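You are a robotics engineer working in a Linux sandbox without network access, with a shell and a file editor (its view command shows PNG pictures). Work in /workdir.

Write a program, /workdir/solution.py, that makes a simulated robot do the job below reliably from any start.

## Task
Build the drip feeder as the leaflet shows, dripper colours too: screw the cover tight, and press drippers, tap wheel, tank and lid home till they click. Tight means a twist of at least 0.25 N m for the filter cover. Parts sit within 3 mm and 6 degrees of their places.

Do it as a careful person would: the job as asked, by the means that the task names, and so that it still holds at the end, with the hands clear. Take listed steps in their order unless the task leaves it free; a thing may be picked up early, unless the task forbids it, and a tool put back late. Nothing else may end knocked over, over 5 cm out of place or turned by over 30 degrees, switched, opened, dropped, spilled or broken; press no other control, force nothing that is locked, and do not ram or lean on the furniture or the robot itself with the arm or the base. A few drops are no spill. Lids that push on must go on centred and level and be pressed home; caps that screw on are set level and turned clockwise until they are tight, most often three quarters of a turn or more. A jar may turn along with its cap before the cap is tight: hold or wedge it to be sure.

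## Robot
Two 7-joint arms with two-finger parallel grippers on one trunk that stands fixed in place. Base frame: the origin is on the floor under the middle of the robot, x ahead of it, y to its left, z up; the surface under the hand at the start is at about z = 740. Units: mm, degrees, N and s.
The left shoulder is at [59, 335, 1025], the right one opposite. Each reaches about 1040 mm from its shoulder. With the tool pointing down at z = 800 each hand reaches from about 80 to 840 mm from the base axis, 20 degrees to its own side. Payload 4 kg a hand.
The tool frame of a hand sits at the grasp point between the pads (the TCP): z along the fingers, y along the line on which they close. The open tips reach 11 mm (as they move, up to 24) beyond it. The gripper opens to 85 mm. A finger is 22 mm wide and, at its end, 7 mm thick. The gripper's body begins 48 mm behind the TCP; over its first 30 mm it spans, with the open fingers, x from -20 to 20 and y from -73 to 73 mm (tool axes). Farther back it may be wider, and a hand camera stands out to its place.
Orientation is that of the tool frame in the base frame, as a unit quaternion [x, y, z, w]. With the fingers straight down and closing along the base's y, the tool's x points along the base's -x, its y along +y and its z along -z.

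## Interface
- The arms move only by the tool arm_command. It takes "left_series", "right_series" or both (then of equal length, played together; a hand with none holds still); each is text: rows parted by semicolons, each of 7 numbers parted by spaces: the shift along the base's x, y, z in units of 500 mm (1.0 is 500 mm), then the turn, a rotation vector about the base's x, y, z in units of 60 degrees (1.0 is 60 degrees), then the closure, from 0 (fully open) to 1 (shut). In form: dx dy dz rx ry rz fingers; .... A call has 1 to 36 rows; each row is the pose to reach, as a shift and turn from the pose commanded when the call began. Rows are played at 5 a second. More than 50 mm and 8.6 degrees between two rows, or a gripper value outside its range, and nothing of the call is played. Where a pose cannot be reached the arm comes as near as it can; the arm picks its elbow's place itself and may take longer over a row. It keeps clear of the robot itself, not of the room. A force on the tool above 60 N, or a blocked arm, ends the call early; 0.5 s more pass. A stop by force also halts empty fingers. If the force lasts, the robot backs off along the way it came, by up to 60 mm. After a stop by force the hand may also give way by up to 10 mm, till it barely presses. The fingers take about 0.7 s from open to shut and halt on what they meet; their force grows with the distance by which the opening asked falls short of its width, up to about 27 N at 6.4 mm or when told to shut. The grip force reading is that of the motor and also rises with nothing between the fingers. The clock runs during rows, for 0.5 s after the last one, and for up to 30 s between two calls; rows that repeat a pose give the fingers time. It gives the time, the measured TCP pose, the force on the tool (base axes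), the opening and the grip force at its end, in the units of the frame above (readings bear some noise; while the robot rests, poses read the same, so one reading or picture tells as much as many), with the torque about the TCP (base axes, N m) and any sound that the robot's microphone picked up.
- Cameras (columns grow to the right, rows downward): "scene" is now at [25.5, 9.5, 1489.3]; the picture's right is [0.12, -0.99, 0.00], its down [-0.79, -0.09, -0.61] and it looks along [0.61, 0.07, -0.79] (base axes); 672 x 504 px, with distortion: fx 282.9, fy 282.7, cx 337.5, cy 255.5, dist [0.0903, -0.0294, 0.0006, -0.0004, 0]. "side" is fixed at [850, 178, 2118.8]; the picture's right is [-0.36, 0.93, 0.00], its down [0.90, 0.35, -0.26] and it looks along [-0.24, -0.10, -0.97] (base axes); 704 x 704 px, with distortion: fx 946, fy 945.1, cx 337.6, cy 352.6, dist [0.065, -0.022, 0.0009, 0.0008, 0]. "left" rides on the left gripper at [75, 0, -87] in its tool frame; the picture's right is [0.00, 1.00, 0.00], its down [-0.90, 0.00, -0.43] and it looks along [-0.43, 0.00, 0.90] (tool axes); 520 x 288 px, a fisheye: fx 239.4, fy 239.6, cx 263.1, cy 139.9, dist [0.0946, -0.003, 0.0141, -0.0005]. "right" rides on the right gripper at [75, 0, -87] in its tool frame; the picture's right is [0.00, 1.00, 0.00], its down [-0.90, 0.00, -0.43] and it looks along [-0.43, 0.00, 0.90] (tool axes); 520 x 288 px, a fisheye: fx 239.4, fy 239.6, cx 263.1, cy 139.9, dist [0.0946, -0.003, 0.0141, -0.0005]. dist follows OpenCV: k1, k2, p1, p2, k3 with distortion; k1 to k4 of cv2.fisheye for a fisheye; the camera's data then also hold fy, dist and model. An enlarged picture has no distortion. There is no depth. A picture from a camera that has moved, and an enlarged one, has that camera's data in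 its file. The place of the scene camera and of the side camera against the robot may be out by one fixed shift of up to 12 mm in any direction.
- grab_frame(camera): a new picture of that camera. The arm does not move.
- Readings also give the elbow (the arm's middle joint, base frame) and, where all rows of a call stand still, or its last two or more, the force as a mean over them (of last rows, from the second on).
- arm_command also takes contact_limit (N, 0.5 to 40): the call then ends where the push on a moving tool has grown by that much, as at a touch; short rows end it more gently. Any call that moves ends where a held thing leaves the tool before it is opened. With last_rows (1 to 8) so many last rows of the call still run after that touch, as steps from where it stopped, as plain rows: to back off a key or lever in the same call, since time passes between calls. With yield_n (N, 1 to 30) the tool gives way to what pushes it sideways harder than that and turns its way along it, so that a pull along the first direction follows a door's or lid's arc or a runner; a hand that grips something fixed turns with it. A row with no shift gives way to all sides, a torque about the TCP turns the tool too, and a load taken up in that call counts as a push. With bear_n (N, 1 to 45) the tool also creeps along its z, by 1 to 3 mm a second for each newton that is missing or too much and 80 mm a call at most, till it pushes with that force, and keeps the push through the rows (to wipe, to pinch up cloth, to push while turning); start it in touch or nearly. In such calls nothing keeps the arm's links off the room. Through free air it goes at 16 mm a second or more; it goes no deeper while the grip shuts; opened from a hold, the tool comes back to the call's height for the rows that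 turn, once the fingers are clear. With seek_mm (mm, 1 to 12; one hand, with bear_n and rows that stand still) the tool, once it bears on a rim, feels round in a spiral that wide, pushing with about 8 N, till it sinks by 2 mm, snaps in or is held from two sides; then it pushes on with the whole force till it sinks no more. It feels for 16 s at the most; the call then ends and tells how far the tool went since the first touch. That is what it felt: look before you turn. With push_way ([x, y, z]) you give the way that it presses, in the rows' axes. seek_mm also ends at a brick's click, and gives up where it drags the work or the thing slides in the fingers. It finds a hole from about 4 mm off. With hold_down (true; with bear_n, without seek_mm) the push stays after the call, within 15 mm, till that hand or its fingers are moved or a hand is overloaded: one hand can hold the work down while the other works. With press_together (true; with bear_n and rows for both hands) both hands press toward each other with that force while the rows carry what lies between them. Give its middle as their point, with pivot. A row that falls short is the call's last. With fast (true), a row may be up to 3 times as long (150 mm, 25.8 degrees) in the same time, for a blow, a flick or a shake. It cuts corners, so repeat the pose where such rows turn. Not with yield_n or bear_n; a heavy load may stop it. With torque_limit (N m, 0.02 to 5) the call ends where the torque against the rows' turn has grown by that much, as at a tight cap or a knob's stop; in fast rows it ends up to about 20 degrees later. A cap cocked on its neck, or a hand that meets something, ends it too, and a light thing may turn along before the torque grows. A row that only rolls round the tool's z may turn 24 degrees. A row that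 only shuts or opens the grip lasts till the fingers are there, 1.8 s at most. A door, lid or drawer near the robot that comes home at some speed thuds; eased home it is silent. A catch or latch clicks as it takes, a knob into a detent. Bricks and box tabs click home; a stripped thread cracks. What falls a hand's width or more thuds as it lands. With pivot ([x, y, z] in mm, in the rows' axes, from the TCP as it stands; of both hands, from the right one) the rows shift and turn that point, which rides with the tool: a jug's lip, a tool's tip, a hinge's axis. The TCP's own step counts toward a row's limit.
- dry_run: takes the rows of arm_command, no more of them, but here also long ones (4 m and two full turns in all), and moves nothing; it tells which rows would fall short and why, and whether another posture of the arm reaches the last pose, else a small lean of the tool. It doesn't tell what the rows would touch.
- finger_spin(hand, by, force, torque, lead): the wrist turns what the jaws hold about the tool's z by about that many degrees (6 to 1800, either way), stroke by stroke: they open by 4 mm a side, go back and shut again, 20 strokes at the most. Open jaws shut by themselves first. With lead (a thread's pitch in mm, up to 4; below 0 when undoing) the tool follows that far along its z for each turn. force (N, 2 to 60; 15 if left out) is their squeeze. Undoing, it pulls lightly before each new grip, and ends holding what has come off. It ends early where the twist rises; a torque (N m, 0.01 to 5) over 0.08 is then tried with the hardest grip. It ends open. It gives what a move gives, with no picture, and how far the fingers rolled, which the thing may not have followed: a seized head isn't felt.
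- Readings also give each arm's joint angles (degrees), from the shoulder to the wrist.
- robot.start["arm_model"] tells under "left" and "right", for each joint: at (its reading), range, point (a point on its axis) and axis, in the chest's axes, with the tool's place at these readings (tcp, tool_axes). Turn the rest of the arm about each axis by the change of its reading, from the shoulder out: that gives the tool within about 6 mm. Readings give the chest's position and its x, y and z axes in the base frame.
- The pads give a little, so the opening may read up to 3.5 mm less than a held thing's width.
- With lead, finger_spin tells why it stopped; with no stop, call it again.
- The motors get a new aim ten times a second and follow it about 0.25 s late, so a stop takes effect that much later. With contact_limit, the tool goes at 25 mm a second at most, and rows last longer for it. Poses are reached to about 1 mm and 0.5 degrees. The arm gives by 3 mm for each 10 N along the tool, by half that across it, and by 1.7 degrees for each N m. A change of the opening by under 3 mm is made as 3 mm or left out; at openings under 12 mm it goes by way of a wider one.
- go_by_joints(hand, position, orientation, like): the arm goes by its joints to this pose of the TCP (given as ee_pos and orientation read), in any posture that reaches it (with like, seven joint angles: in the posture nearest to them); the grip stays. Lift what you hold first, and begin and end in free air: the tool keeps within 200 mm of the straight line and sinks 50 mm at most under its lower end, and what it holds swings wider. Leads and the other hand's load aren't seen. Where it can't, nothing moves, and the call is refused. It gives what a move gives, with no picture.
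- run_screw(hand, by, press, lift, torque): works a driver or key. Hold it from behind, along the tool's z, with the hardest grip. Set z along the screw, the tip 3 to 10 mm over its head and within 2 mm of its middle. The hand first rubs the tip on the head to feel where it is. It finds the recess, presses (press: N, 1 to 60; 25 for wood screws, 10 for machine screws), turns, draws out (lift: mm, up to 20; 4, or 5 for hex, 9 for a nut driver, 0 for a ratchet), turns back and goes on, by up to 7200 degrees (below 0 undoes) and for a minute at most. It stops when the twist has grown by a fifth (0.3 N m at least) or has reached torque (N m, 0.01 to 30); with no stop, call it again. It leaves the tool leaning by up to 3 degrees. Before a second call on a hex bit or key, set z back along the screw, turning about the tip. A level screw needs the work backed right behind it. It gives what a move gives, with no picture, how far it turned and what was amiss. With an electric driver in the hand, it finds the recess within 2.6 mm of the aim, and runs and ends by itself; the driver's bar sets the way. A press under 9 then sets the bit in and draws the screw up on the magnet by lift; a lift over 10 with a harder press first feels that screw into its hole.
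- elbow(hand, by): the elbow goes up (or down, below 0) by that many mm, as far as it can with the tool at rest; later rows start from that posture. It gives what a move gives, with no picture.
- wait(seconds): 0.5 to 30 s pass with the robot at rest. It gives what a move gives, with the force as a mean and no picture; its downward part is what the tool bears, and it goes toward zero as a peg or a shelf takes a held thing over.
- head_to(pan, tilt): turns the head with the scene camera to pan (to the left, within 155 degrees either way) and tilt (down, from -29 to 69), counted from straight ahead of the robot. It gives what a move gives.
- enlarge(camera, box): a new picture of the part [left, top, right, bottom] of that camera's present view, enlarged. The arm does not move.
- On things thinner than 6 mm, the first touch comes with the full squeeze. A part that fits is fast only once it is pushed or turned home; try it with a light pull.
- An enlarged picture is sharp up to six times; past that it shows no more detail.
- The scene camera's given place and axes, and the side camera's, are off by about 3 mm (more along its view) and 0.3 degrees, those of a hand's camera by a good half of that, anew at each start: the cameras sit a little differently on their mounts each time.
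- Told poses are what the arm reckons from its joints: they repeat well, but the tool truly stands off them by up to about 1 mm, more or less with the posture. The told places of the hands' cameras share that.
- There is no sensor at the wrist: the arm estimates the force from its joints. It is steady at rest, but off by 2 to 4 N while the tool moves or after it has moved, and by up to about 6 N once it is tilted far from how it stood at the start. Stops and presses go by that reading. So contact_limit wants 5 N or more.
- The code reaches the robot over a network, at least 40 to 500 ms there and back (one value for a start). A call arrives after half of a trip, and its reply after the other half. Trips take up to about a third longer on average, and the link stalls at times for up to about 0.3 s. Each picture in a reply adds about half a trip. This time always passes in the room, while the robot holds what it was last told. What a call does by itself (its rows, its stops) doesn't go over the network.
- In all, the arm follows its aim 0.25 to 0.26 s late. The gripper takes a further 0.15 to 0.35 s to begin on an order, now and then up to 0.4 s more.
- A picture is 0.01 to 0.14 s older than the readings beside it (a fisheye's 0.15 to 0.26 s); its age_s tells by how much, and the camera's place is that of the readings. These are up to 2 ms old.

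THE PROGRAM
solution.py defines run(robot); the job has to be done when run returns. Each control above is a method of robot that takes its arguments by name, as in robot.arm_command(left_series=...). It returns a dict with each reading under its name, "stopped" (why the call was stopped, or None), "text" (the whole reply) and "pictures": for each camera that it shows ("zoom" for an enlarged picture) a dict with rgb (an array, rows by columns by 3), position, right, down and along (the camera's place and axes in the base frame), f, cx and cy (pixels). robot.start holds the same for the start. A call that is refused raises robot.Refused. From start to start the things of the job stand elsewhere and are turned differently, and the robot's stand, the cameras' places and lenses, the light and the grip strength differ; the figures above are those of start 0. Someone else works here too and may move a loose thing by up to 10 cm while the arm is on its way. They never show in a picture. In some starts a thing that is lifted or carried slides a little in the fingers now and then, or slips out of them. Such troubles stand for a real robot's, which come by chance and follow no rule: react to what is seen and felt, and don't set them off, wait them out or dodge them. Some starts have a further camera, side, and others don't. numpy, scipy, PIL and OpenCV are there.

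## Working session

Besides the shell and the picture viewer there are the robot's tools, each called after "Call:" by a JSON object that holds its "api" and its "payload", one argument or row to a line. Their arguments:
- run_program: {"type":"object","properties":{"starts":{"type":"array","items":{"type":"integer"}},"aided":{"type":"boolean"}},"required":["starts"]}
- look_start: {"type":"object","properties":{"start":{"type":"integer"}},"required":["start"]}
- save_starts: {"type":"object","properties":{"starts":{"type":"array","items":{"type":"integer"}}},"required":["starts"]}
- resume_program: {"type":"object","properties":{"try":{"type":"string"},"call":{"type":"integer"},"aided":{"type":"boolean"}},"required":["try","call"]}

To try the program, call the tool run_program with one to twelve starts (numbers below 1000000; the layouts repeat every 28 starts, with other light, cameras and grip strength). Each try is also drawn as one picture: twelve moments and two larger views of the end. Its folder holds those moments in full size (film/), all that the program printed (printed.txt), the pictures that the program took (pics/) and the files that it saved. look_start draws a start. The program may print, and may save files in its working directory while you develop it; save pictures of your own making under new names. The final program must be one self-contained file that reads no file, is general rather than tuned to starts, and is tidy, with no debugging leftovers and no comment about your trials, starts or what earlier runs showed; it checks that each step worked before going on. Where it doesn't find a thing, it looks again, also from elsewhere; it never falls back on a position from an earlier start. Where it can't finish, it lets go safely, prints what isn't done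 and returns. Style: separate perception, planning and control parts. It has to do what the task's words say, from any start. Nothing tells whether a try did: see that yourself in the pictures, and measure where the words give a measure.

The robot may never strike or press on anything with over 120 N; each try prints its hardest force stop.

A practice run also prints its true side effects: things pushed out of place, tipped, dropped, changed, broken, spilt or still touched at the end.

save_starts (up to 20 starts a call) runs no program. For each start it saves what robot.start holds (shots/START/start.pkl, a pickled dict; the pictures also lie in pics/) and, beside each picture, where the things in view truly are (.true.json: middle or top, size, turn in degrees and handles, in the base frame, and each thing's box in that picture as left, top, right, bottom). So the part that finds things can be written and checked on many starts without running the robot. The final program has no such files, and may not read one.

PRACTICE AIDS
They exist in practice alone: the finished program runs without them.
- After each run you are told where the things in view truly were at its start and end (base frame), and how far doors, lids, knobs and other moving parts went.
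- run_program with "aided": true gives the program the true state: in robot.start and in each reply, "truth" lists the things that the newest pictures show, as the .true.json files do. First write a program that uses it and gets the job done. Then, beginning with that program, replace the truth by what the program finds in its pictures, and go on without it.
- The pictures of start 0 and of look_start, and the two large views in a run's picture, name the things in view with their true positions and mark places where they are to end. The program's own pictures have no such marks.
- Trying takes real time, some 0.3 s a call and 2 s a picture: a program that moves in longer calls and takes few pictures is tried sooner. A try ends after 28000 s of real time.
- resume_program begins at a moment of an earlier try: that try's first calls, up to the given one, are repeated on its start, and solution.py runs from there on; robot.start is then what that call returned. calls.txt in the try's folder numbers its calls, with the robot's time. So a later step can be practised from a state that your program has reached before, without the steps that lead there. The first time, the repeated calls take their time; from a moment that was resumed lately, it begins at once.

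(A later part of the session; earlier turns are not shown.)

```bash
cd /workdir && ls -la . src tmp && wc -l src/*.py && cat src/a_geometry.py src/b_models.py
```

```text
.:
total 96
drwxr-xr-x  8 agent agent  4096 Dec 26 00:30 .
drwxr-xr-x 22 root  root   4096 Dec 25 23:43 ..
drwxr-xr-x  2 agent agent  4096 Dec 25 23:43 pics
drwxr-xr-x 20 agent agent  4096 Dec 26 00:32 runs
drwxr-xr-x 30 agent agent  4096 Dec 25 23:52 shots
-rw-r--r--  1 agent agent 58718 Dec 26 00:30 solution.py
drwxr-xr-x  2 agent agent  4096 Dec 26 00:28 src
drwxr-xr-x  3 agent agent  4096 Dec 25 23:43 start0
drwxr-xr-x  2 agent agent  4096 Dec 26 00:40 tmp

src:
total 76
drwxr-xr-x 2 agent agent  4096 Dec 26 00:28 .
drwxr-xr-x 8 agent agent  4096 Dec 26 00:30 ..
-rw-r--r-- 1 agent agent  3314 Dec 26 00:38 a_geometry.py
-rw-r--r-- 1 agent agent 18450 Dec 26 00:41 b_models.py
-rw-r--r-- 1 agent agent 20435 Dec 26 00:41 c_perception.py
-rw-r--r-- 1 agent agent  5661 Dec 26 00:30 d_kinematics.py
-rw-r--r-- 1 agent agent  5045 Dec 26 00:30 e_planning.py
-rw-r--r-- 1 agent agent  6322 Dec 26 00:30 f_control.py

tmp:
total 69468
drwxr-xr-x 2 agent agent     4096 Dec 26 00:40 .
drwxr-xr-x 8 agent agent     4096 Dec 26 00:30 ..
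-rw-r--r-- 1 agent agent    59227 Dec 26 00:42 all.py
-rw-r--r-- 1 agent agent      732 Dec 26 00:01 cam.py
-rw-r--r-- 1 agent agent     2355 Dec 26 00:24 col.py
-rw-r--r-- 1 agent agent     3000 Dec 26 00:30 collect.py
-rw-r--r-- 1 agent agent      226 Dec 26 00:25 data.py
-rw-r--r-- 1 agent agent     1091 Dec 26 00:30 dev.py
-rw-r--r-- 1 agent agent     1536 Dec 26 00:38 lib.py
-rw-r--r-- 1 agent agent     1410 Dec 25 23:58 lib0.py
-rw-r--r-- 1 agent agent  2679358 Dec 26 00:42 m1.png
-rw-r--r-- 1 agent agent   146450 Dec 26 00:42 m2.png
-rw-r--r-- 1 agent agent      584 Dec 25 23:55 mont.py
-rw-r--r-- 1 agent agent 64941564 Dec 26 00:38 near.pkl
-rw-r--r-- 1 agent agent  1493783 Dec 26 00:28 o_009_start3.png
-rw-r--r-- 1 agent agent  1719309 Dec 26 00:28 o_009_start5.png
-rw-r--r-- 1 agent agent     1036 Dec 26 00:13 rect.py
-rw-r--r-- 1 agent agent      512 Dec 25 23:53 t1.py
-rw-r--r-- 1 agent agent     1023 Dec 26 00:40 t10.py
-rw-r--r-- 1 agent agent      898 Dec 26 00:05 t2.py
-rw-r--r-- 1 agent agent     1896 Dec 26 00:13 t3.py
-rw-r--r-- 1 agent agent     1003 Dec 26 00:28 t4.py
-rw-r--r-- 1 agent agent     3648 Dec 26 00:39 t5.py
-rw-r--r-- 1 agent agent      211 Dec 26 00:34 t6.py
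-rw-r--r-- 1 agent agent     1274 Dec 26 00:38 t7.py
-rw-r--r-- 1 agent agent     1375 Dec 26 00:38 t8.py
-rw-r--r-- 1 agent agent     2044 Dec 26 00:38 t9.py
  108 src/a_geometry.py
  402 src/b_models.py
  387 src/c_perception.py
  105 src/d_kinematics.py
  100 src/e_planning.py
  145 src/f_control.py
 1247 total
import itertools
from dataclasses import dataclass, field, replace
from functools import cached_property

import cv2
import numpy as np
from scipy import ndimage
from scipy.spatial.transform import Rotation

# ----------------------------------------------------------------------------------------
# Geometry helpers (mm and degrees, base frame)
# ----------------------------------------------------------------------------------------

X, Y, UP = np.eye(3)


def vec(*values):
    return np.array(values, float)


def norm(v):
    return np.linalg.norm(v, axis=-1)


def unit(v):
    v = np.asarray(v, float)
    return v / np.maximum(np.linalg.norm(v, axis=-1, keepdims=True), 1e-9)


def turn(axis, degrees):
    """Rotation matrix (or a stack of them) about a unit axis."""
    return Rotation.from_rotvec(np.radians(degrees)[..., None] * np.asarray(axis, float)).as_matrix()


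def rotvec(matrix):
    return Rotation.from_matrix(matrix).as_rotvec(degrees=True)


def angle_between(a, b):
    return np.degrees(np.arccos(np.clip(np.sum(unit(a) * unit(b), -1), -1, 1)))


def heading(degrees):
    return vec(np.cos(np.radians(degrees)), np.sin(np.radians(degrees)), 0)


def basis(axis):
    """Two unit vectors square to the axis and to each other; the first is level."""
    first = unit(np.cross(UP, axis)) if abs(axis[2]) < 0.9999 else unit(np.cross(axis, X))
    return first, np.cross(axis, first)


def align(a, b):
    """The shortest rotation that takes direction a to direction b."""
    pivot = np.cross(a, b)
    return turn(unit(pivot) if norm(pivot) > 1e-9 else basis(a)[0], angle_between(a, b))


def circle(centre, axis, radius, count):
    """Points on a circle and the stretch of it that each stands for."""
    first, second = basis(axis)
    angles = (np.arange(count)[:, None] + 0.5) * 2 * np.pi / count
    return (centre + radius * (np.cos(angles) * first + np.sin(angles) * second),
            (np.cos(angles) * second - np.sin(angles) * first) * radius * 2 * np.pi / count)


def segment(start, end, spacing):
    """Points along a line and the stretch of it that each stands for."""
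    count = max(int(norm(end - start) / spacing), 1)
    shares = (np.arange(count)[:, None] + 0.5) / count
    return start + shares * (end - start), np.tile((end - start) / count, (count, 1))


def join(curves):
    return tuple(np.vstack(column) for column in zip(*curves))


@dataclass
class Frame:
    """A rigid pose: origin p and axes R (as columns)."""
    p: np.ndarray
    R: np.ndarray

    def to_world(self, points):
        return np.asarray(points, float) @ self.R.T + self.p

    def to_local(self, points):
        return (np.asarray(points, float) - self.p) @ self.R

    def shifted(self, by):
        return Frame(self.p + by, self.R)

    def turned(self, rotation, about):
        return Frame(about + rotation @ (self.p - about), rotation @ self.R)

    def moved(self, motion):
        return motion @ self

    def __matmul__(self, other):
        return Frame(self.to_world(other.p), self.R @ other.R)

    def inverse(self):
        return Frame(-self.R.T @ self.p, self.R.T)


def tool_axes(yaw, lean=0.0):
    """Fingers down, leaning towards the heading `yaw`, with the camera on the far side."""
    return turn(UP, yaw) @ turn(Y, -lean) @ np.diag([1.0, -1.0, -1.0])


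# ----------------------------------------------------------------------------------------
# Models: solids, the kit's parts, the fixtures and the gripper
# ----------------------------------------------------------------------------------------

TABLE_Z, BOARD_Z = 740.0, 750.0
WORK_LOW, WORK_HIGH = vec(330, -700, TABLE_Z), vec(1060, 760, 1020)


def box_distance(excess):
    return norm(np.maximum(excess, 0)) + np.minimum(excess.max(-1), 0)


class Cylinder:
    def __init__(self, centre, axis, half, radius):
        self.centre, self.axis, self.half, self.radius = centre, axis, half, radius
        self.extent = half * np.abs(axis) + radius * np.sqrt(np.maximum(1 - axis ** 2, 0))

    def distance(self, points):
        offset = points - self.centre
        height = offset @ self.axis
        radius = np.sqrt(np.maximum((offset ** 2).sum(-1) - height ** 2, 0))
        return box_distance(np.stack([radius - self.radius, np.abs(height) - self.half], -1))

    def corners(self):
        return np.vstack([circle(self.centre + h * self.axis, self.axis, self.radius, 16)[0]
                          for h in (-self.half, self.half)])


class Box:
    SIGNS = np.array(list(itertools.product((-1, 1), repeat=3)))

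    def __init__(self, frame, low, high):
        self.half = (vec(*high) - low) / 2
        self.centre, self.R = frame.to_world(self.half + low), frame.R
        self.extent = np.abs(self.R) @ self.half

    def distance(self, points):
        return box_distance(np.abs((points - self.centre) @ self.R) - self.half)

    def corners(self):
        return self.centre + (self.SIGNS * self.half) @ self.R.T

    def edges(self, spacing):
        corners = self.corners()
        return [segment(corners[a], corners[b], spacing) for a, b in itertools.combinations(range(8), 2)
                if a ^ b in (1, 2, 4)]


class Heap:
    """Crumpled cloth, known by the signed distance to its outline on a grid over the table."""
    HEIGHT = 70.0

    def __init__(self, origin, cell, outline_distance):
        self.origin, self.cell, self.outline_distance = origin, cell, outline_distance
        self.extent = vec(*outline_distance.shape, self.HEIGHT / cell) * cell / 2
        self.centre = vec(*origin, TABLE_Z) + self.extent

    def distance(self, points):
        cells = (points[:, :2] - self.origin).T / self.cell
        outside = ndimage.map_coordinates(self.outline_distance, cells, order=1, mode="nearest")
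        return np.maximum(outside, 0.7 * (points[:, 2] - TABLE_Z - np.clip(8 - outside, 0, self.HEIGHT)))


@dataclass(frozen=True, eq=False)
class Shape:
    """A turned part. Heights count from its middle, towards the end that is up when built in."""
    name: str
    sections: tuple   # (from, to, radius at from, radius at to, paint); paint None is the part's colour
    bores: tuple      # (from, to, radius)
    rings: tuple      # (height, radius) of the circles that show as edges
    peg: float = 0.0  # how much of it is in a hole when it stands upright
    lobes: int = 0    # how many lobes its widest section has

    @property
    def half(self):
        return self.sections[-1][1]

    @property
    def radius(self):
        return max(max(section[2:4]) for section in self.sections)

    @property
    def long(self):
        return self.half > self.radius

    def contains(self, height, radius, skin):
        """Which points lie deeper than `skin` in the material."""
        inside = np.zeros(height.shape, bool)
        for low, high, r0, r1, _ in self.sections:
            wall = r0 + (r1 - r0) * (height - low) / (high - low)
            inside |= (height > low + skin / 4) & (height < high - skin / 4) & (radius < wall - skin)
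        for low, high, r in self.bores:
            inside &= ~((height > low - skin) & (height < high + skin) & (radius < r + skin))
        return inside


DRIPPER = Shape("dripper",
                ((-19.5, -18.3, 2.9, 4, "black"), (-18.3, -7.7, 4, 4, "black"), (-7.7, 8, 10.5, 10.5, None),
                 (8, 13.8, 2.4, 2.4, None), (13.8, 19.5, 3.25, 2, None)),
                (), ((-19.6, 2.85), (-7.5, 10.15), (7.7, 10.05), (19.4, 2)), peg=11.8)
WHEEL = Shape("tap wheel",
              ((-7, -3.2, 11.3, 11.3, None), (-3.2, 3.7, 16, 16, None), (3.7, 7, 12, 11.3, None)),
              ((-7, 3, 4),), ((-7, 4), (-6.8, 11.3), (-3.2, 15.95), (3.7, 15.95), (6.8, 11.3)), lobes=8)
SCREEN = Shape("filter screen",
               ((-26, -18, 15, 15, None), (-18, 18, 13.5, 13.5, None), (18, 26, 15, 15, None)),
               ((-26, 26, 11),), ((-25.9, 14.9), (-26, 11), (-18, 14.9), (18, 14.9), (25.9, 14.9), (26, 11)))
SEAL = Shape("orange seal",
             ((-6.5, -5, 9.4, 10.2, None), (-5, -1.4, 10.2, 10.2, None), (-1.4, 6.5, 16, 16, None)),
             ((-6.5, 6.5, 5),), ((-6.5, 5), (-6.4, 9.4), (-1.3, 15.9), (6.45, 15.9), (6.5, 5)))
COVER = Shape("filter cover",
              ((-24.5, 8, 29.35, 29.35, None), (8, 10.7, 28.8, 28.8, None), (10.7, 24.5, 13, 13, None)),
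              ((-24.5, 8, 26.5), (10, 24.5, 8)), ((-24.4, 29.25), (10.55, 28.65), (24.3, 12.7), (24.6, 9)))
TANK = Shape("feed tank",
             ((-59.5, -47.5, 6.9, 6.9, None), (-47.5, -40.5, 10, 27, None), (-40.5, 59.5, 27, 27, None)),
             ((-38, 59.5, 25.5),),
             ((-59.4, 5.5), (-47.5, 6.9), (-40.4, 27), (-37, 27), (59.5, 27),
              *((mark + side, 27) for mark in (-14.9, 6.2, 27.3, 48.4) for side in (-0.5, 0.5))), peg=12)
LID = Shape("tank lid",
            ((-13, -1, 30, 30, None), (-1, 13, 8.8, 8.8, None)),
            ((-13, -4, 27.5),), ((-13.1, 29.95), (-1, 29.75), (-0.9, 8.9), (12.8, 8.45)))

COLOURS = {WHEEL: "yellow", SCREEN: "grey", SEAL: "orange", COVER: "black", TANK: "grey", LID: "yellow"}
DRIPPER_COLOURS = ("red", "green", "blue")


@dataclass(eq=False)
class Part:
    shape: Shape
    colour: str
    centre: np.ndarray
    axis: np.ndarray
    spoke: np.ndarray = field(default_factory=lambda: heading(10))   # towards one of its lobes
    score: float = 0.0

    @property
    def name(self):
        return f"{self.colour} dripper" if self.shape is DRIPPER else self.shape.name

    def at(self, height):
        return self.centre + height * self.axis

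    def moved(self, motion):
        return replace(self, centre=motion.to_world(self.centre), axis=motion.R @ self.axis,
                       spoke=motion.R @ self.spoke)

    def solids(self):
        return [Cylinder(self.at((low + high) / 2), self.axis, (high - low) / 2, max(r0, r1))
                for low, high, r0, r1, _ in self.shape.sections]

    def hulls(self):
        """For each section, points whose convex hull it is."""
        ring = circle(0, self.axis, 1, 24)[0]
        return [np.vstack([self.at(low) + r0 * ring, self.at(high) + r1 * ring])
                for low, high, r0, r1, _ in self.shape.sections]

    def footing(self):
        """Points of its skin that it may rest on; upright, its peg is taken to be in a hole."""
        points = np.vstack(self.hulls())
        sunk = self.shape.peg if self.axis[2] > 0.97 else 0
        return points[(points - self.centre) @ self.axis > sunk - self.shape.half - 0.1]

    def patches(self, eye):
        """Convex patches and their paints, in the order in which to paint them."""
        level = (eye - self.centre) @ self.axis
        patches = [(abs(level - (low + high) / 2), hull, paint or self.colour)
                   for hull, (low, high, _, _, paint) in zip(self.hulls(), self.shape.sections)]
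        patches = [patch[1:] for patch in sorted(patches, key=lambda patch: -patch[0])]
        end = np.sign(level) * self.shape.half
        return patches + [(circle(self.at(end), self.axis, r, 16)[0], "hollow")
                          for low, high, r in self.shape.bores if end in (low, high) and abs(level) > abs(end)]

    def outline(self, eye):
        """Samples of the edges and limbs that the part itself does not hide."""
        shape = self.shape
        spacing = shape.radius / 8
        curves = [circle(self.at(h), self.axis, r, max(int(7 * r / spacing), 8)) for h, r in shape.rings]
        level = (eye - self.centre) @ self.axis
        outward = eye - self.at(level)
        for low, high, r0, r1, _ in shape.sections:
            facing = (r0 + (r1 - r0) * (level - low) / (high - low)) / max(norm(outward), 1e-6)
            if abs(facing) < 0.97 and high - low > 3:
                for side in (-1, 1):
                    way = facing * unit(outward) + side * np.sqrt(1 - facing ** 2) * np.cross(self.axis, unit(outward))
                    curves.append(segment(self.at(low) + r0 * way, self.at(high) + r1 * way, spacing))
        points, stretches = join(curves)
        steps = np.geomspace(0.7, 2 * np.hypot(shape.half, shape.radius), 28)
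        along = points[:, None] - self.centre + steps[:, None] * unit(eye - points)[:, None]
        height = along @ self.axis
        shown = ~shape.contains(height, norm(along - height[..., None] * self.axis), 0.2).any(1)
        points, stretches = points[shown], stretches[shown]
        if shape.lobes:
            return self.lobed(points), 10 * (self.lobed(points + stretches / 10) - self.lobed(points))
        return points, stretches

    def lobed(self, points):
        """Points of the widest section, moved in to the hollows between its lobes."""
        radial = points - self.at(((points - self.centre) @ self.axis)[:, None])
        across = np.cross(self.axis, self.spoke)
        angle = np.arctan2(radial @ across, radial @ np.cross(across, self.axis))
        depth = np.clip(1 - 1.35 * np.cos(self.shape.lobes * angle), 0, 2) * (norm(radial) > self.shape.radius - 1)
        return points - depth[:, None] * unit(radial)

    def spins(self):
        """The part as it is and, if it has lobes, turned by shares of a lobe."""
        turns = np.arange(3) * 120 / self.shape.lobes if self.shape.lobes else [0.0]
        return [replace(self, spoke=turn(self.axis, degrees) @ self.spoke) for degrees in turns]


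@dataclass
class Fixture:
    """A thing that stands upright and stays where it is."""
    frame: Frame
    score: float = 0.0

    @property
    def centre(self):
        return self.frame.p

    def moved(self, motion):
        return replace(self, frame=motion @ self.frame)

    def box(self, corners):
        return Box(self.frame, *corners)


class Board(Fixture):
    """The plywood board with its two dripper racks and the tank's stand; z = 0 on its top."""
    colour = "wood"
    SLAB = ((-130, -340, -10), (130, 340, 0))
    BLOCKS = (((-99, -314, 0), (-71, -176, 16)), ((-39, -314, 0), (-11, -176, 16)),
              ((44, 254, 0), (96, 306, 20)))
    HOLES = [((x, y, 16), 4.5) for x in (-85, -25) for y in (-190, -245, -300)] + [((70, 280, 20), 7)]

    def solids(self):
        return [self.box(corners) for corners in (self.SLAB, *self.BLOCKS)]

    def patches(self, eye):
        return [(self.box(self.SLAB).corners(), "wood")]

    def outline(self, eye):
        holes = [circle(self.frame.to_world(centre), UP, radius, 8) for centre, radius in self.HOLES]
        return unhidden(*join(holes + [edge for box in self.solids() for edge in box.edges(12)]), eye, self.solids())


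class Feeder(Fixture):
    """The feeder's base; z = 0 under the middle of its plate, the row of holes towards -x."""
    colour = "black"
    PLATE = ((-75, -130, 0), (75, 130, 8))
    MANIFOLD = ((-55, -120, 8), (-25, 120, 36))
    PIPES = (((29, -60, 14), (41, 20, 28)), ((-25, -66, 14), (35, -54, 28)))
    HOLES = [(-40, 100 - 40 * i, 36) for i in range(6)]
    SPINDLE = (35, -60, 50)
    BOWL = (35, 45, 60)

    def post(self, place, top, radius):
        return Cylinder(self.frame.to_world([*place[:2], (top + 8) / 2]), UP, (top - 8) / 2, radius)

    def solids(self):
        return [self.box(self.PLATE), *map(self.box, self.PIPES), self.post(self.SPINDLE, 38, 11),
                self.post(self.SPINDLE, 50, 4), self.post(self.BOWL, 60, 26), self.box(self.MANIFOLD)]

    def patches(self, eye):
        paints = ("black", "white", "white", "black", "hollow", "hollow", "white")
        return [(solid.corners(), paint) for solid, paint in zip(self.solids(), paints)]

    def outline(self, eye):
        rounds = [(hole, 4.5, 16) for hole in self.HOLES] + [(self.BOWL, 26, 40), (self.BOWL, 21.5, 32)]
        curves = [circle(self.frame.to_world(centre), UP, radius, count) for centre, radius, count in rounds]
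        curves += self.box(self.PLATE).edges(12) + self.box(self.MANIFOLD).edges(8)
        return unhidden(*join(curves), eye, self.solids())


class Leaflet(Fixture):
    """The leaflet on its stand; the origin is the middle of the sheet's lower edge."""
    colour = "white"
    WIDTH, LENGTH, LEAN = 420.0, 297.0, 25.8

    @property
    def sheet(self):
        """Frame of the sheet: z runs up it, y to its left, x into it."""
        return Frame(self.frame.p, self.frame.R @ turn(Y, self.LEAN))

    def face(self):
        return self.sheet.to_world([(0, side * self.WIDTH / 2, up * self.LENGTH)
                                    for side, up in ((1, 0), (-1, 0), (-1, 1), (1, 1))])

    def solids(self):
        half = self.WIDTH / 2
        return [Box(self.sheet, (-3, -half - 3, 0), (25, half + 3, self.LENGTH + 3)),
                self.box(((75, -half, 0), (200, half, 150)))]

    def patches(self, eye):
        return [(self.face(), "white")]

    def outline(self, eye):
        face = self.face()
        return join([segment(a, b, 12) for a, b in zip(face, np.roll(face, 1, 0))])


def unhidden(points, stretches, eye, solids):
    """The samples of an outline that none of the solids hides from the eye."""
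    along = (points[:, None] + np.geomspace(1.5, 130, 26)[:, None] * unit(eye - points)[:, None]).reshape(-1, 3)
    hidden = np.zeros(len(along), bool)
    for solid in solids:
        near = np.flatnonzero((np.abs(along - solid.centre) < solid.extent).all(1))
        hidden[near] |= solid.distance(along[near]) < -0.25
    shown = ~hidden.reshape(len(points), 26).any(1)
    return points[shown], stretches[shown]


@dataclass
class Gripper:
    """The gripper at a pose and an opening."""
    tool: Frame
    opening: float

    @property
    def centre(self):
        return self.tool.p

    def moved(self, motion):
        return replace(self, tool=motion @ self.tool)

    @staticmethod
    def tip(opening):
        """How far the finger tips reach beyond the TCP."""
        return np.sqrt(57.1 ** 2 - (opening / 2 - 5.4) ** 2) - 32.6

    def solids(self):
        tip, inner = self.tip(self.opening), self.opening / 2
        finger = (((-11.5, inner - 0.5, tip - 39), (11.5, inner + 8.5, tip + 0.5)),
                  ((-14, inner + 5, tip - 60), (14, inner + 15, tip - 6)),
                  ((-20, inner - 2, -90), (20, inner + 40, tip - 39)))
        return [Box(Frame(self.tool.p, self.tool.R @ turn(UP, side)), *corners)
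                for side in (0, 180) for corners in finger] + [Box(self.tool, (-22, -60, -110), (22, 60, -48))]

    def outline(self, eye):
        """The edges of the pads that the hand's camera sees against the background."""
        tip, inner = self.tip(self.opening), self.opening / 2 + 0.27
        lines = (((-11, inner, tip - 26), (-11, inner, tip - 5)), ((-6, inner, tip), (6, inner, tip)),
                 ((10.2, inner + 1.5, tip - 0.6), (10.2, inner + 6, tip - 0.6)))
        return join([segment(*self.tool.to_world(vec(1, side, 1) * ends), spacing)
                     for side in (-1, 1) for ends, spacing in zip(lines, (1, 1, 0.3))])

    @classmethod
    def finger_spheres(cls, opening):
        """The fingers as (x, y, z, radius) in the tool frame."""
        tip, inner = cls.tip(opening), opening / 2
        pad = [(x, inner + y, tip - z, 2) for x in (-9, -4.5, 0, 4.5, 9) for y in (2, 5.3)
               for z in (2, 6.5, 12, 18, 26, 35) if abs(x) < 9 or z > 2]
        pad += [(x, inner + 3.7, tip - 3.7, 3.7) for x in (-7.3, 7.3)]
        back = [(x, inner + 10, tip - z, 4) for x in (-4, 4) for z in (10.5, 17, 24, 32)]
        knuckle = [(x, inner + y, tip - z, 8) for x in (-6, 6) for y, z in ((8, 46), (18, 48), (27, 48))]
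        link = [(x, inner + 27 + share * (34 - inner), tip - 48 - share * 48, 11)
                for x in (-8, 8) for share in (0.35, 0.7, 1)]
        one = np.array(pad + back + knuckle + link, float)
        return np.vstack([one, one * vec(1, -1, 1, 1)])

    @staticmethod
    def body_spheres():
        palm = [(0, y, z, 21) for y, z in ((-12, -68), (12, -68), (-25, -88), (25, -88))]
        wrist = [(0, 0, z, r) for z, r in ((-125, 43), (-155, 46), (-190, 50), (-230, 50), (-270, 52), (-310, 56))]
        box = [(-42, y, z, 17) for y in (-8, 8) for z in (-92, -116)]
        camera = [(82, y, -102, 23) for y in (-6, 6)] + [(62, y, -148, 29) for y in (-28, 0, 28)]
        return np.array(palm + wrist + box + camera, float)


@dataclass
class World:
    """What is known of the table."""
    board: Board
    feeder: Feeder
    leaflet: Leaflet
    heaps: list = field(default_factory=list)
    loose: list = field(default_factory=list)
    built: list = field(default_factory=list)

    def floors(self):
        table = Box(Frame(vec(0, 0, TABLE_Z), np.eye(3)), (-2000, -2000, -500), (2000, 2000, 0))
        return [table] + self.board.solids() + self.feeder.solids()

    def solids(self, without=None):
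        parts = [solid for part in self.loose + self.built if part is not without for solid in part.solids()]
        return self.floors() + self.leaflet.solids() + parts

    def floor_under(self, points, margin):
        """Height of the highest floor that reaches `margin` past each point on all sides."""
        heights = np.full(len(points), TABLE_Z)
        low, high = points.min(0), points.max(0)
        for solid in self.floors()[1:]:
            if (solid.centre + solid.extent < low)[:2].any() or (solid.centre - solid.extent > high)[:2].any():
                continue
            over = solid.distance(points * vec(1, 1, 0) + UP * solid.centre[2]) < -margin
            heights[over] = np.maximum(heights[over], solid.centre[2] + solid.extent[2])
        return heights

    def drop_heights(self, part, centres, margin):
        """How far the part would fall from each of these places."""
        points = (part.footing() - part.centre + centres[:, None]).reshape(-1, 3)
        return (points[:, 2] - self.floor_under(points, margin)).reshape(len(centres), -1).min(1)
```

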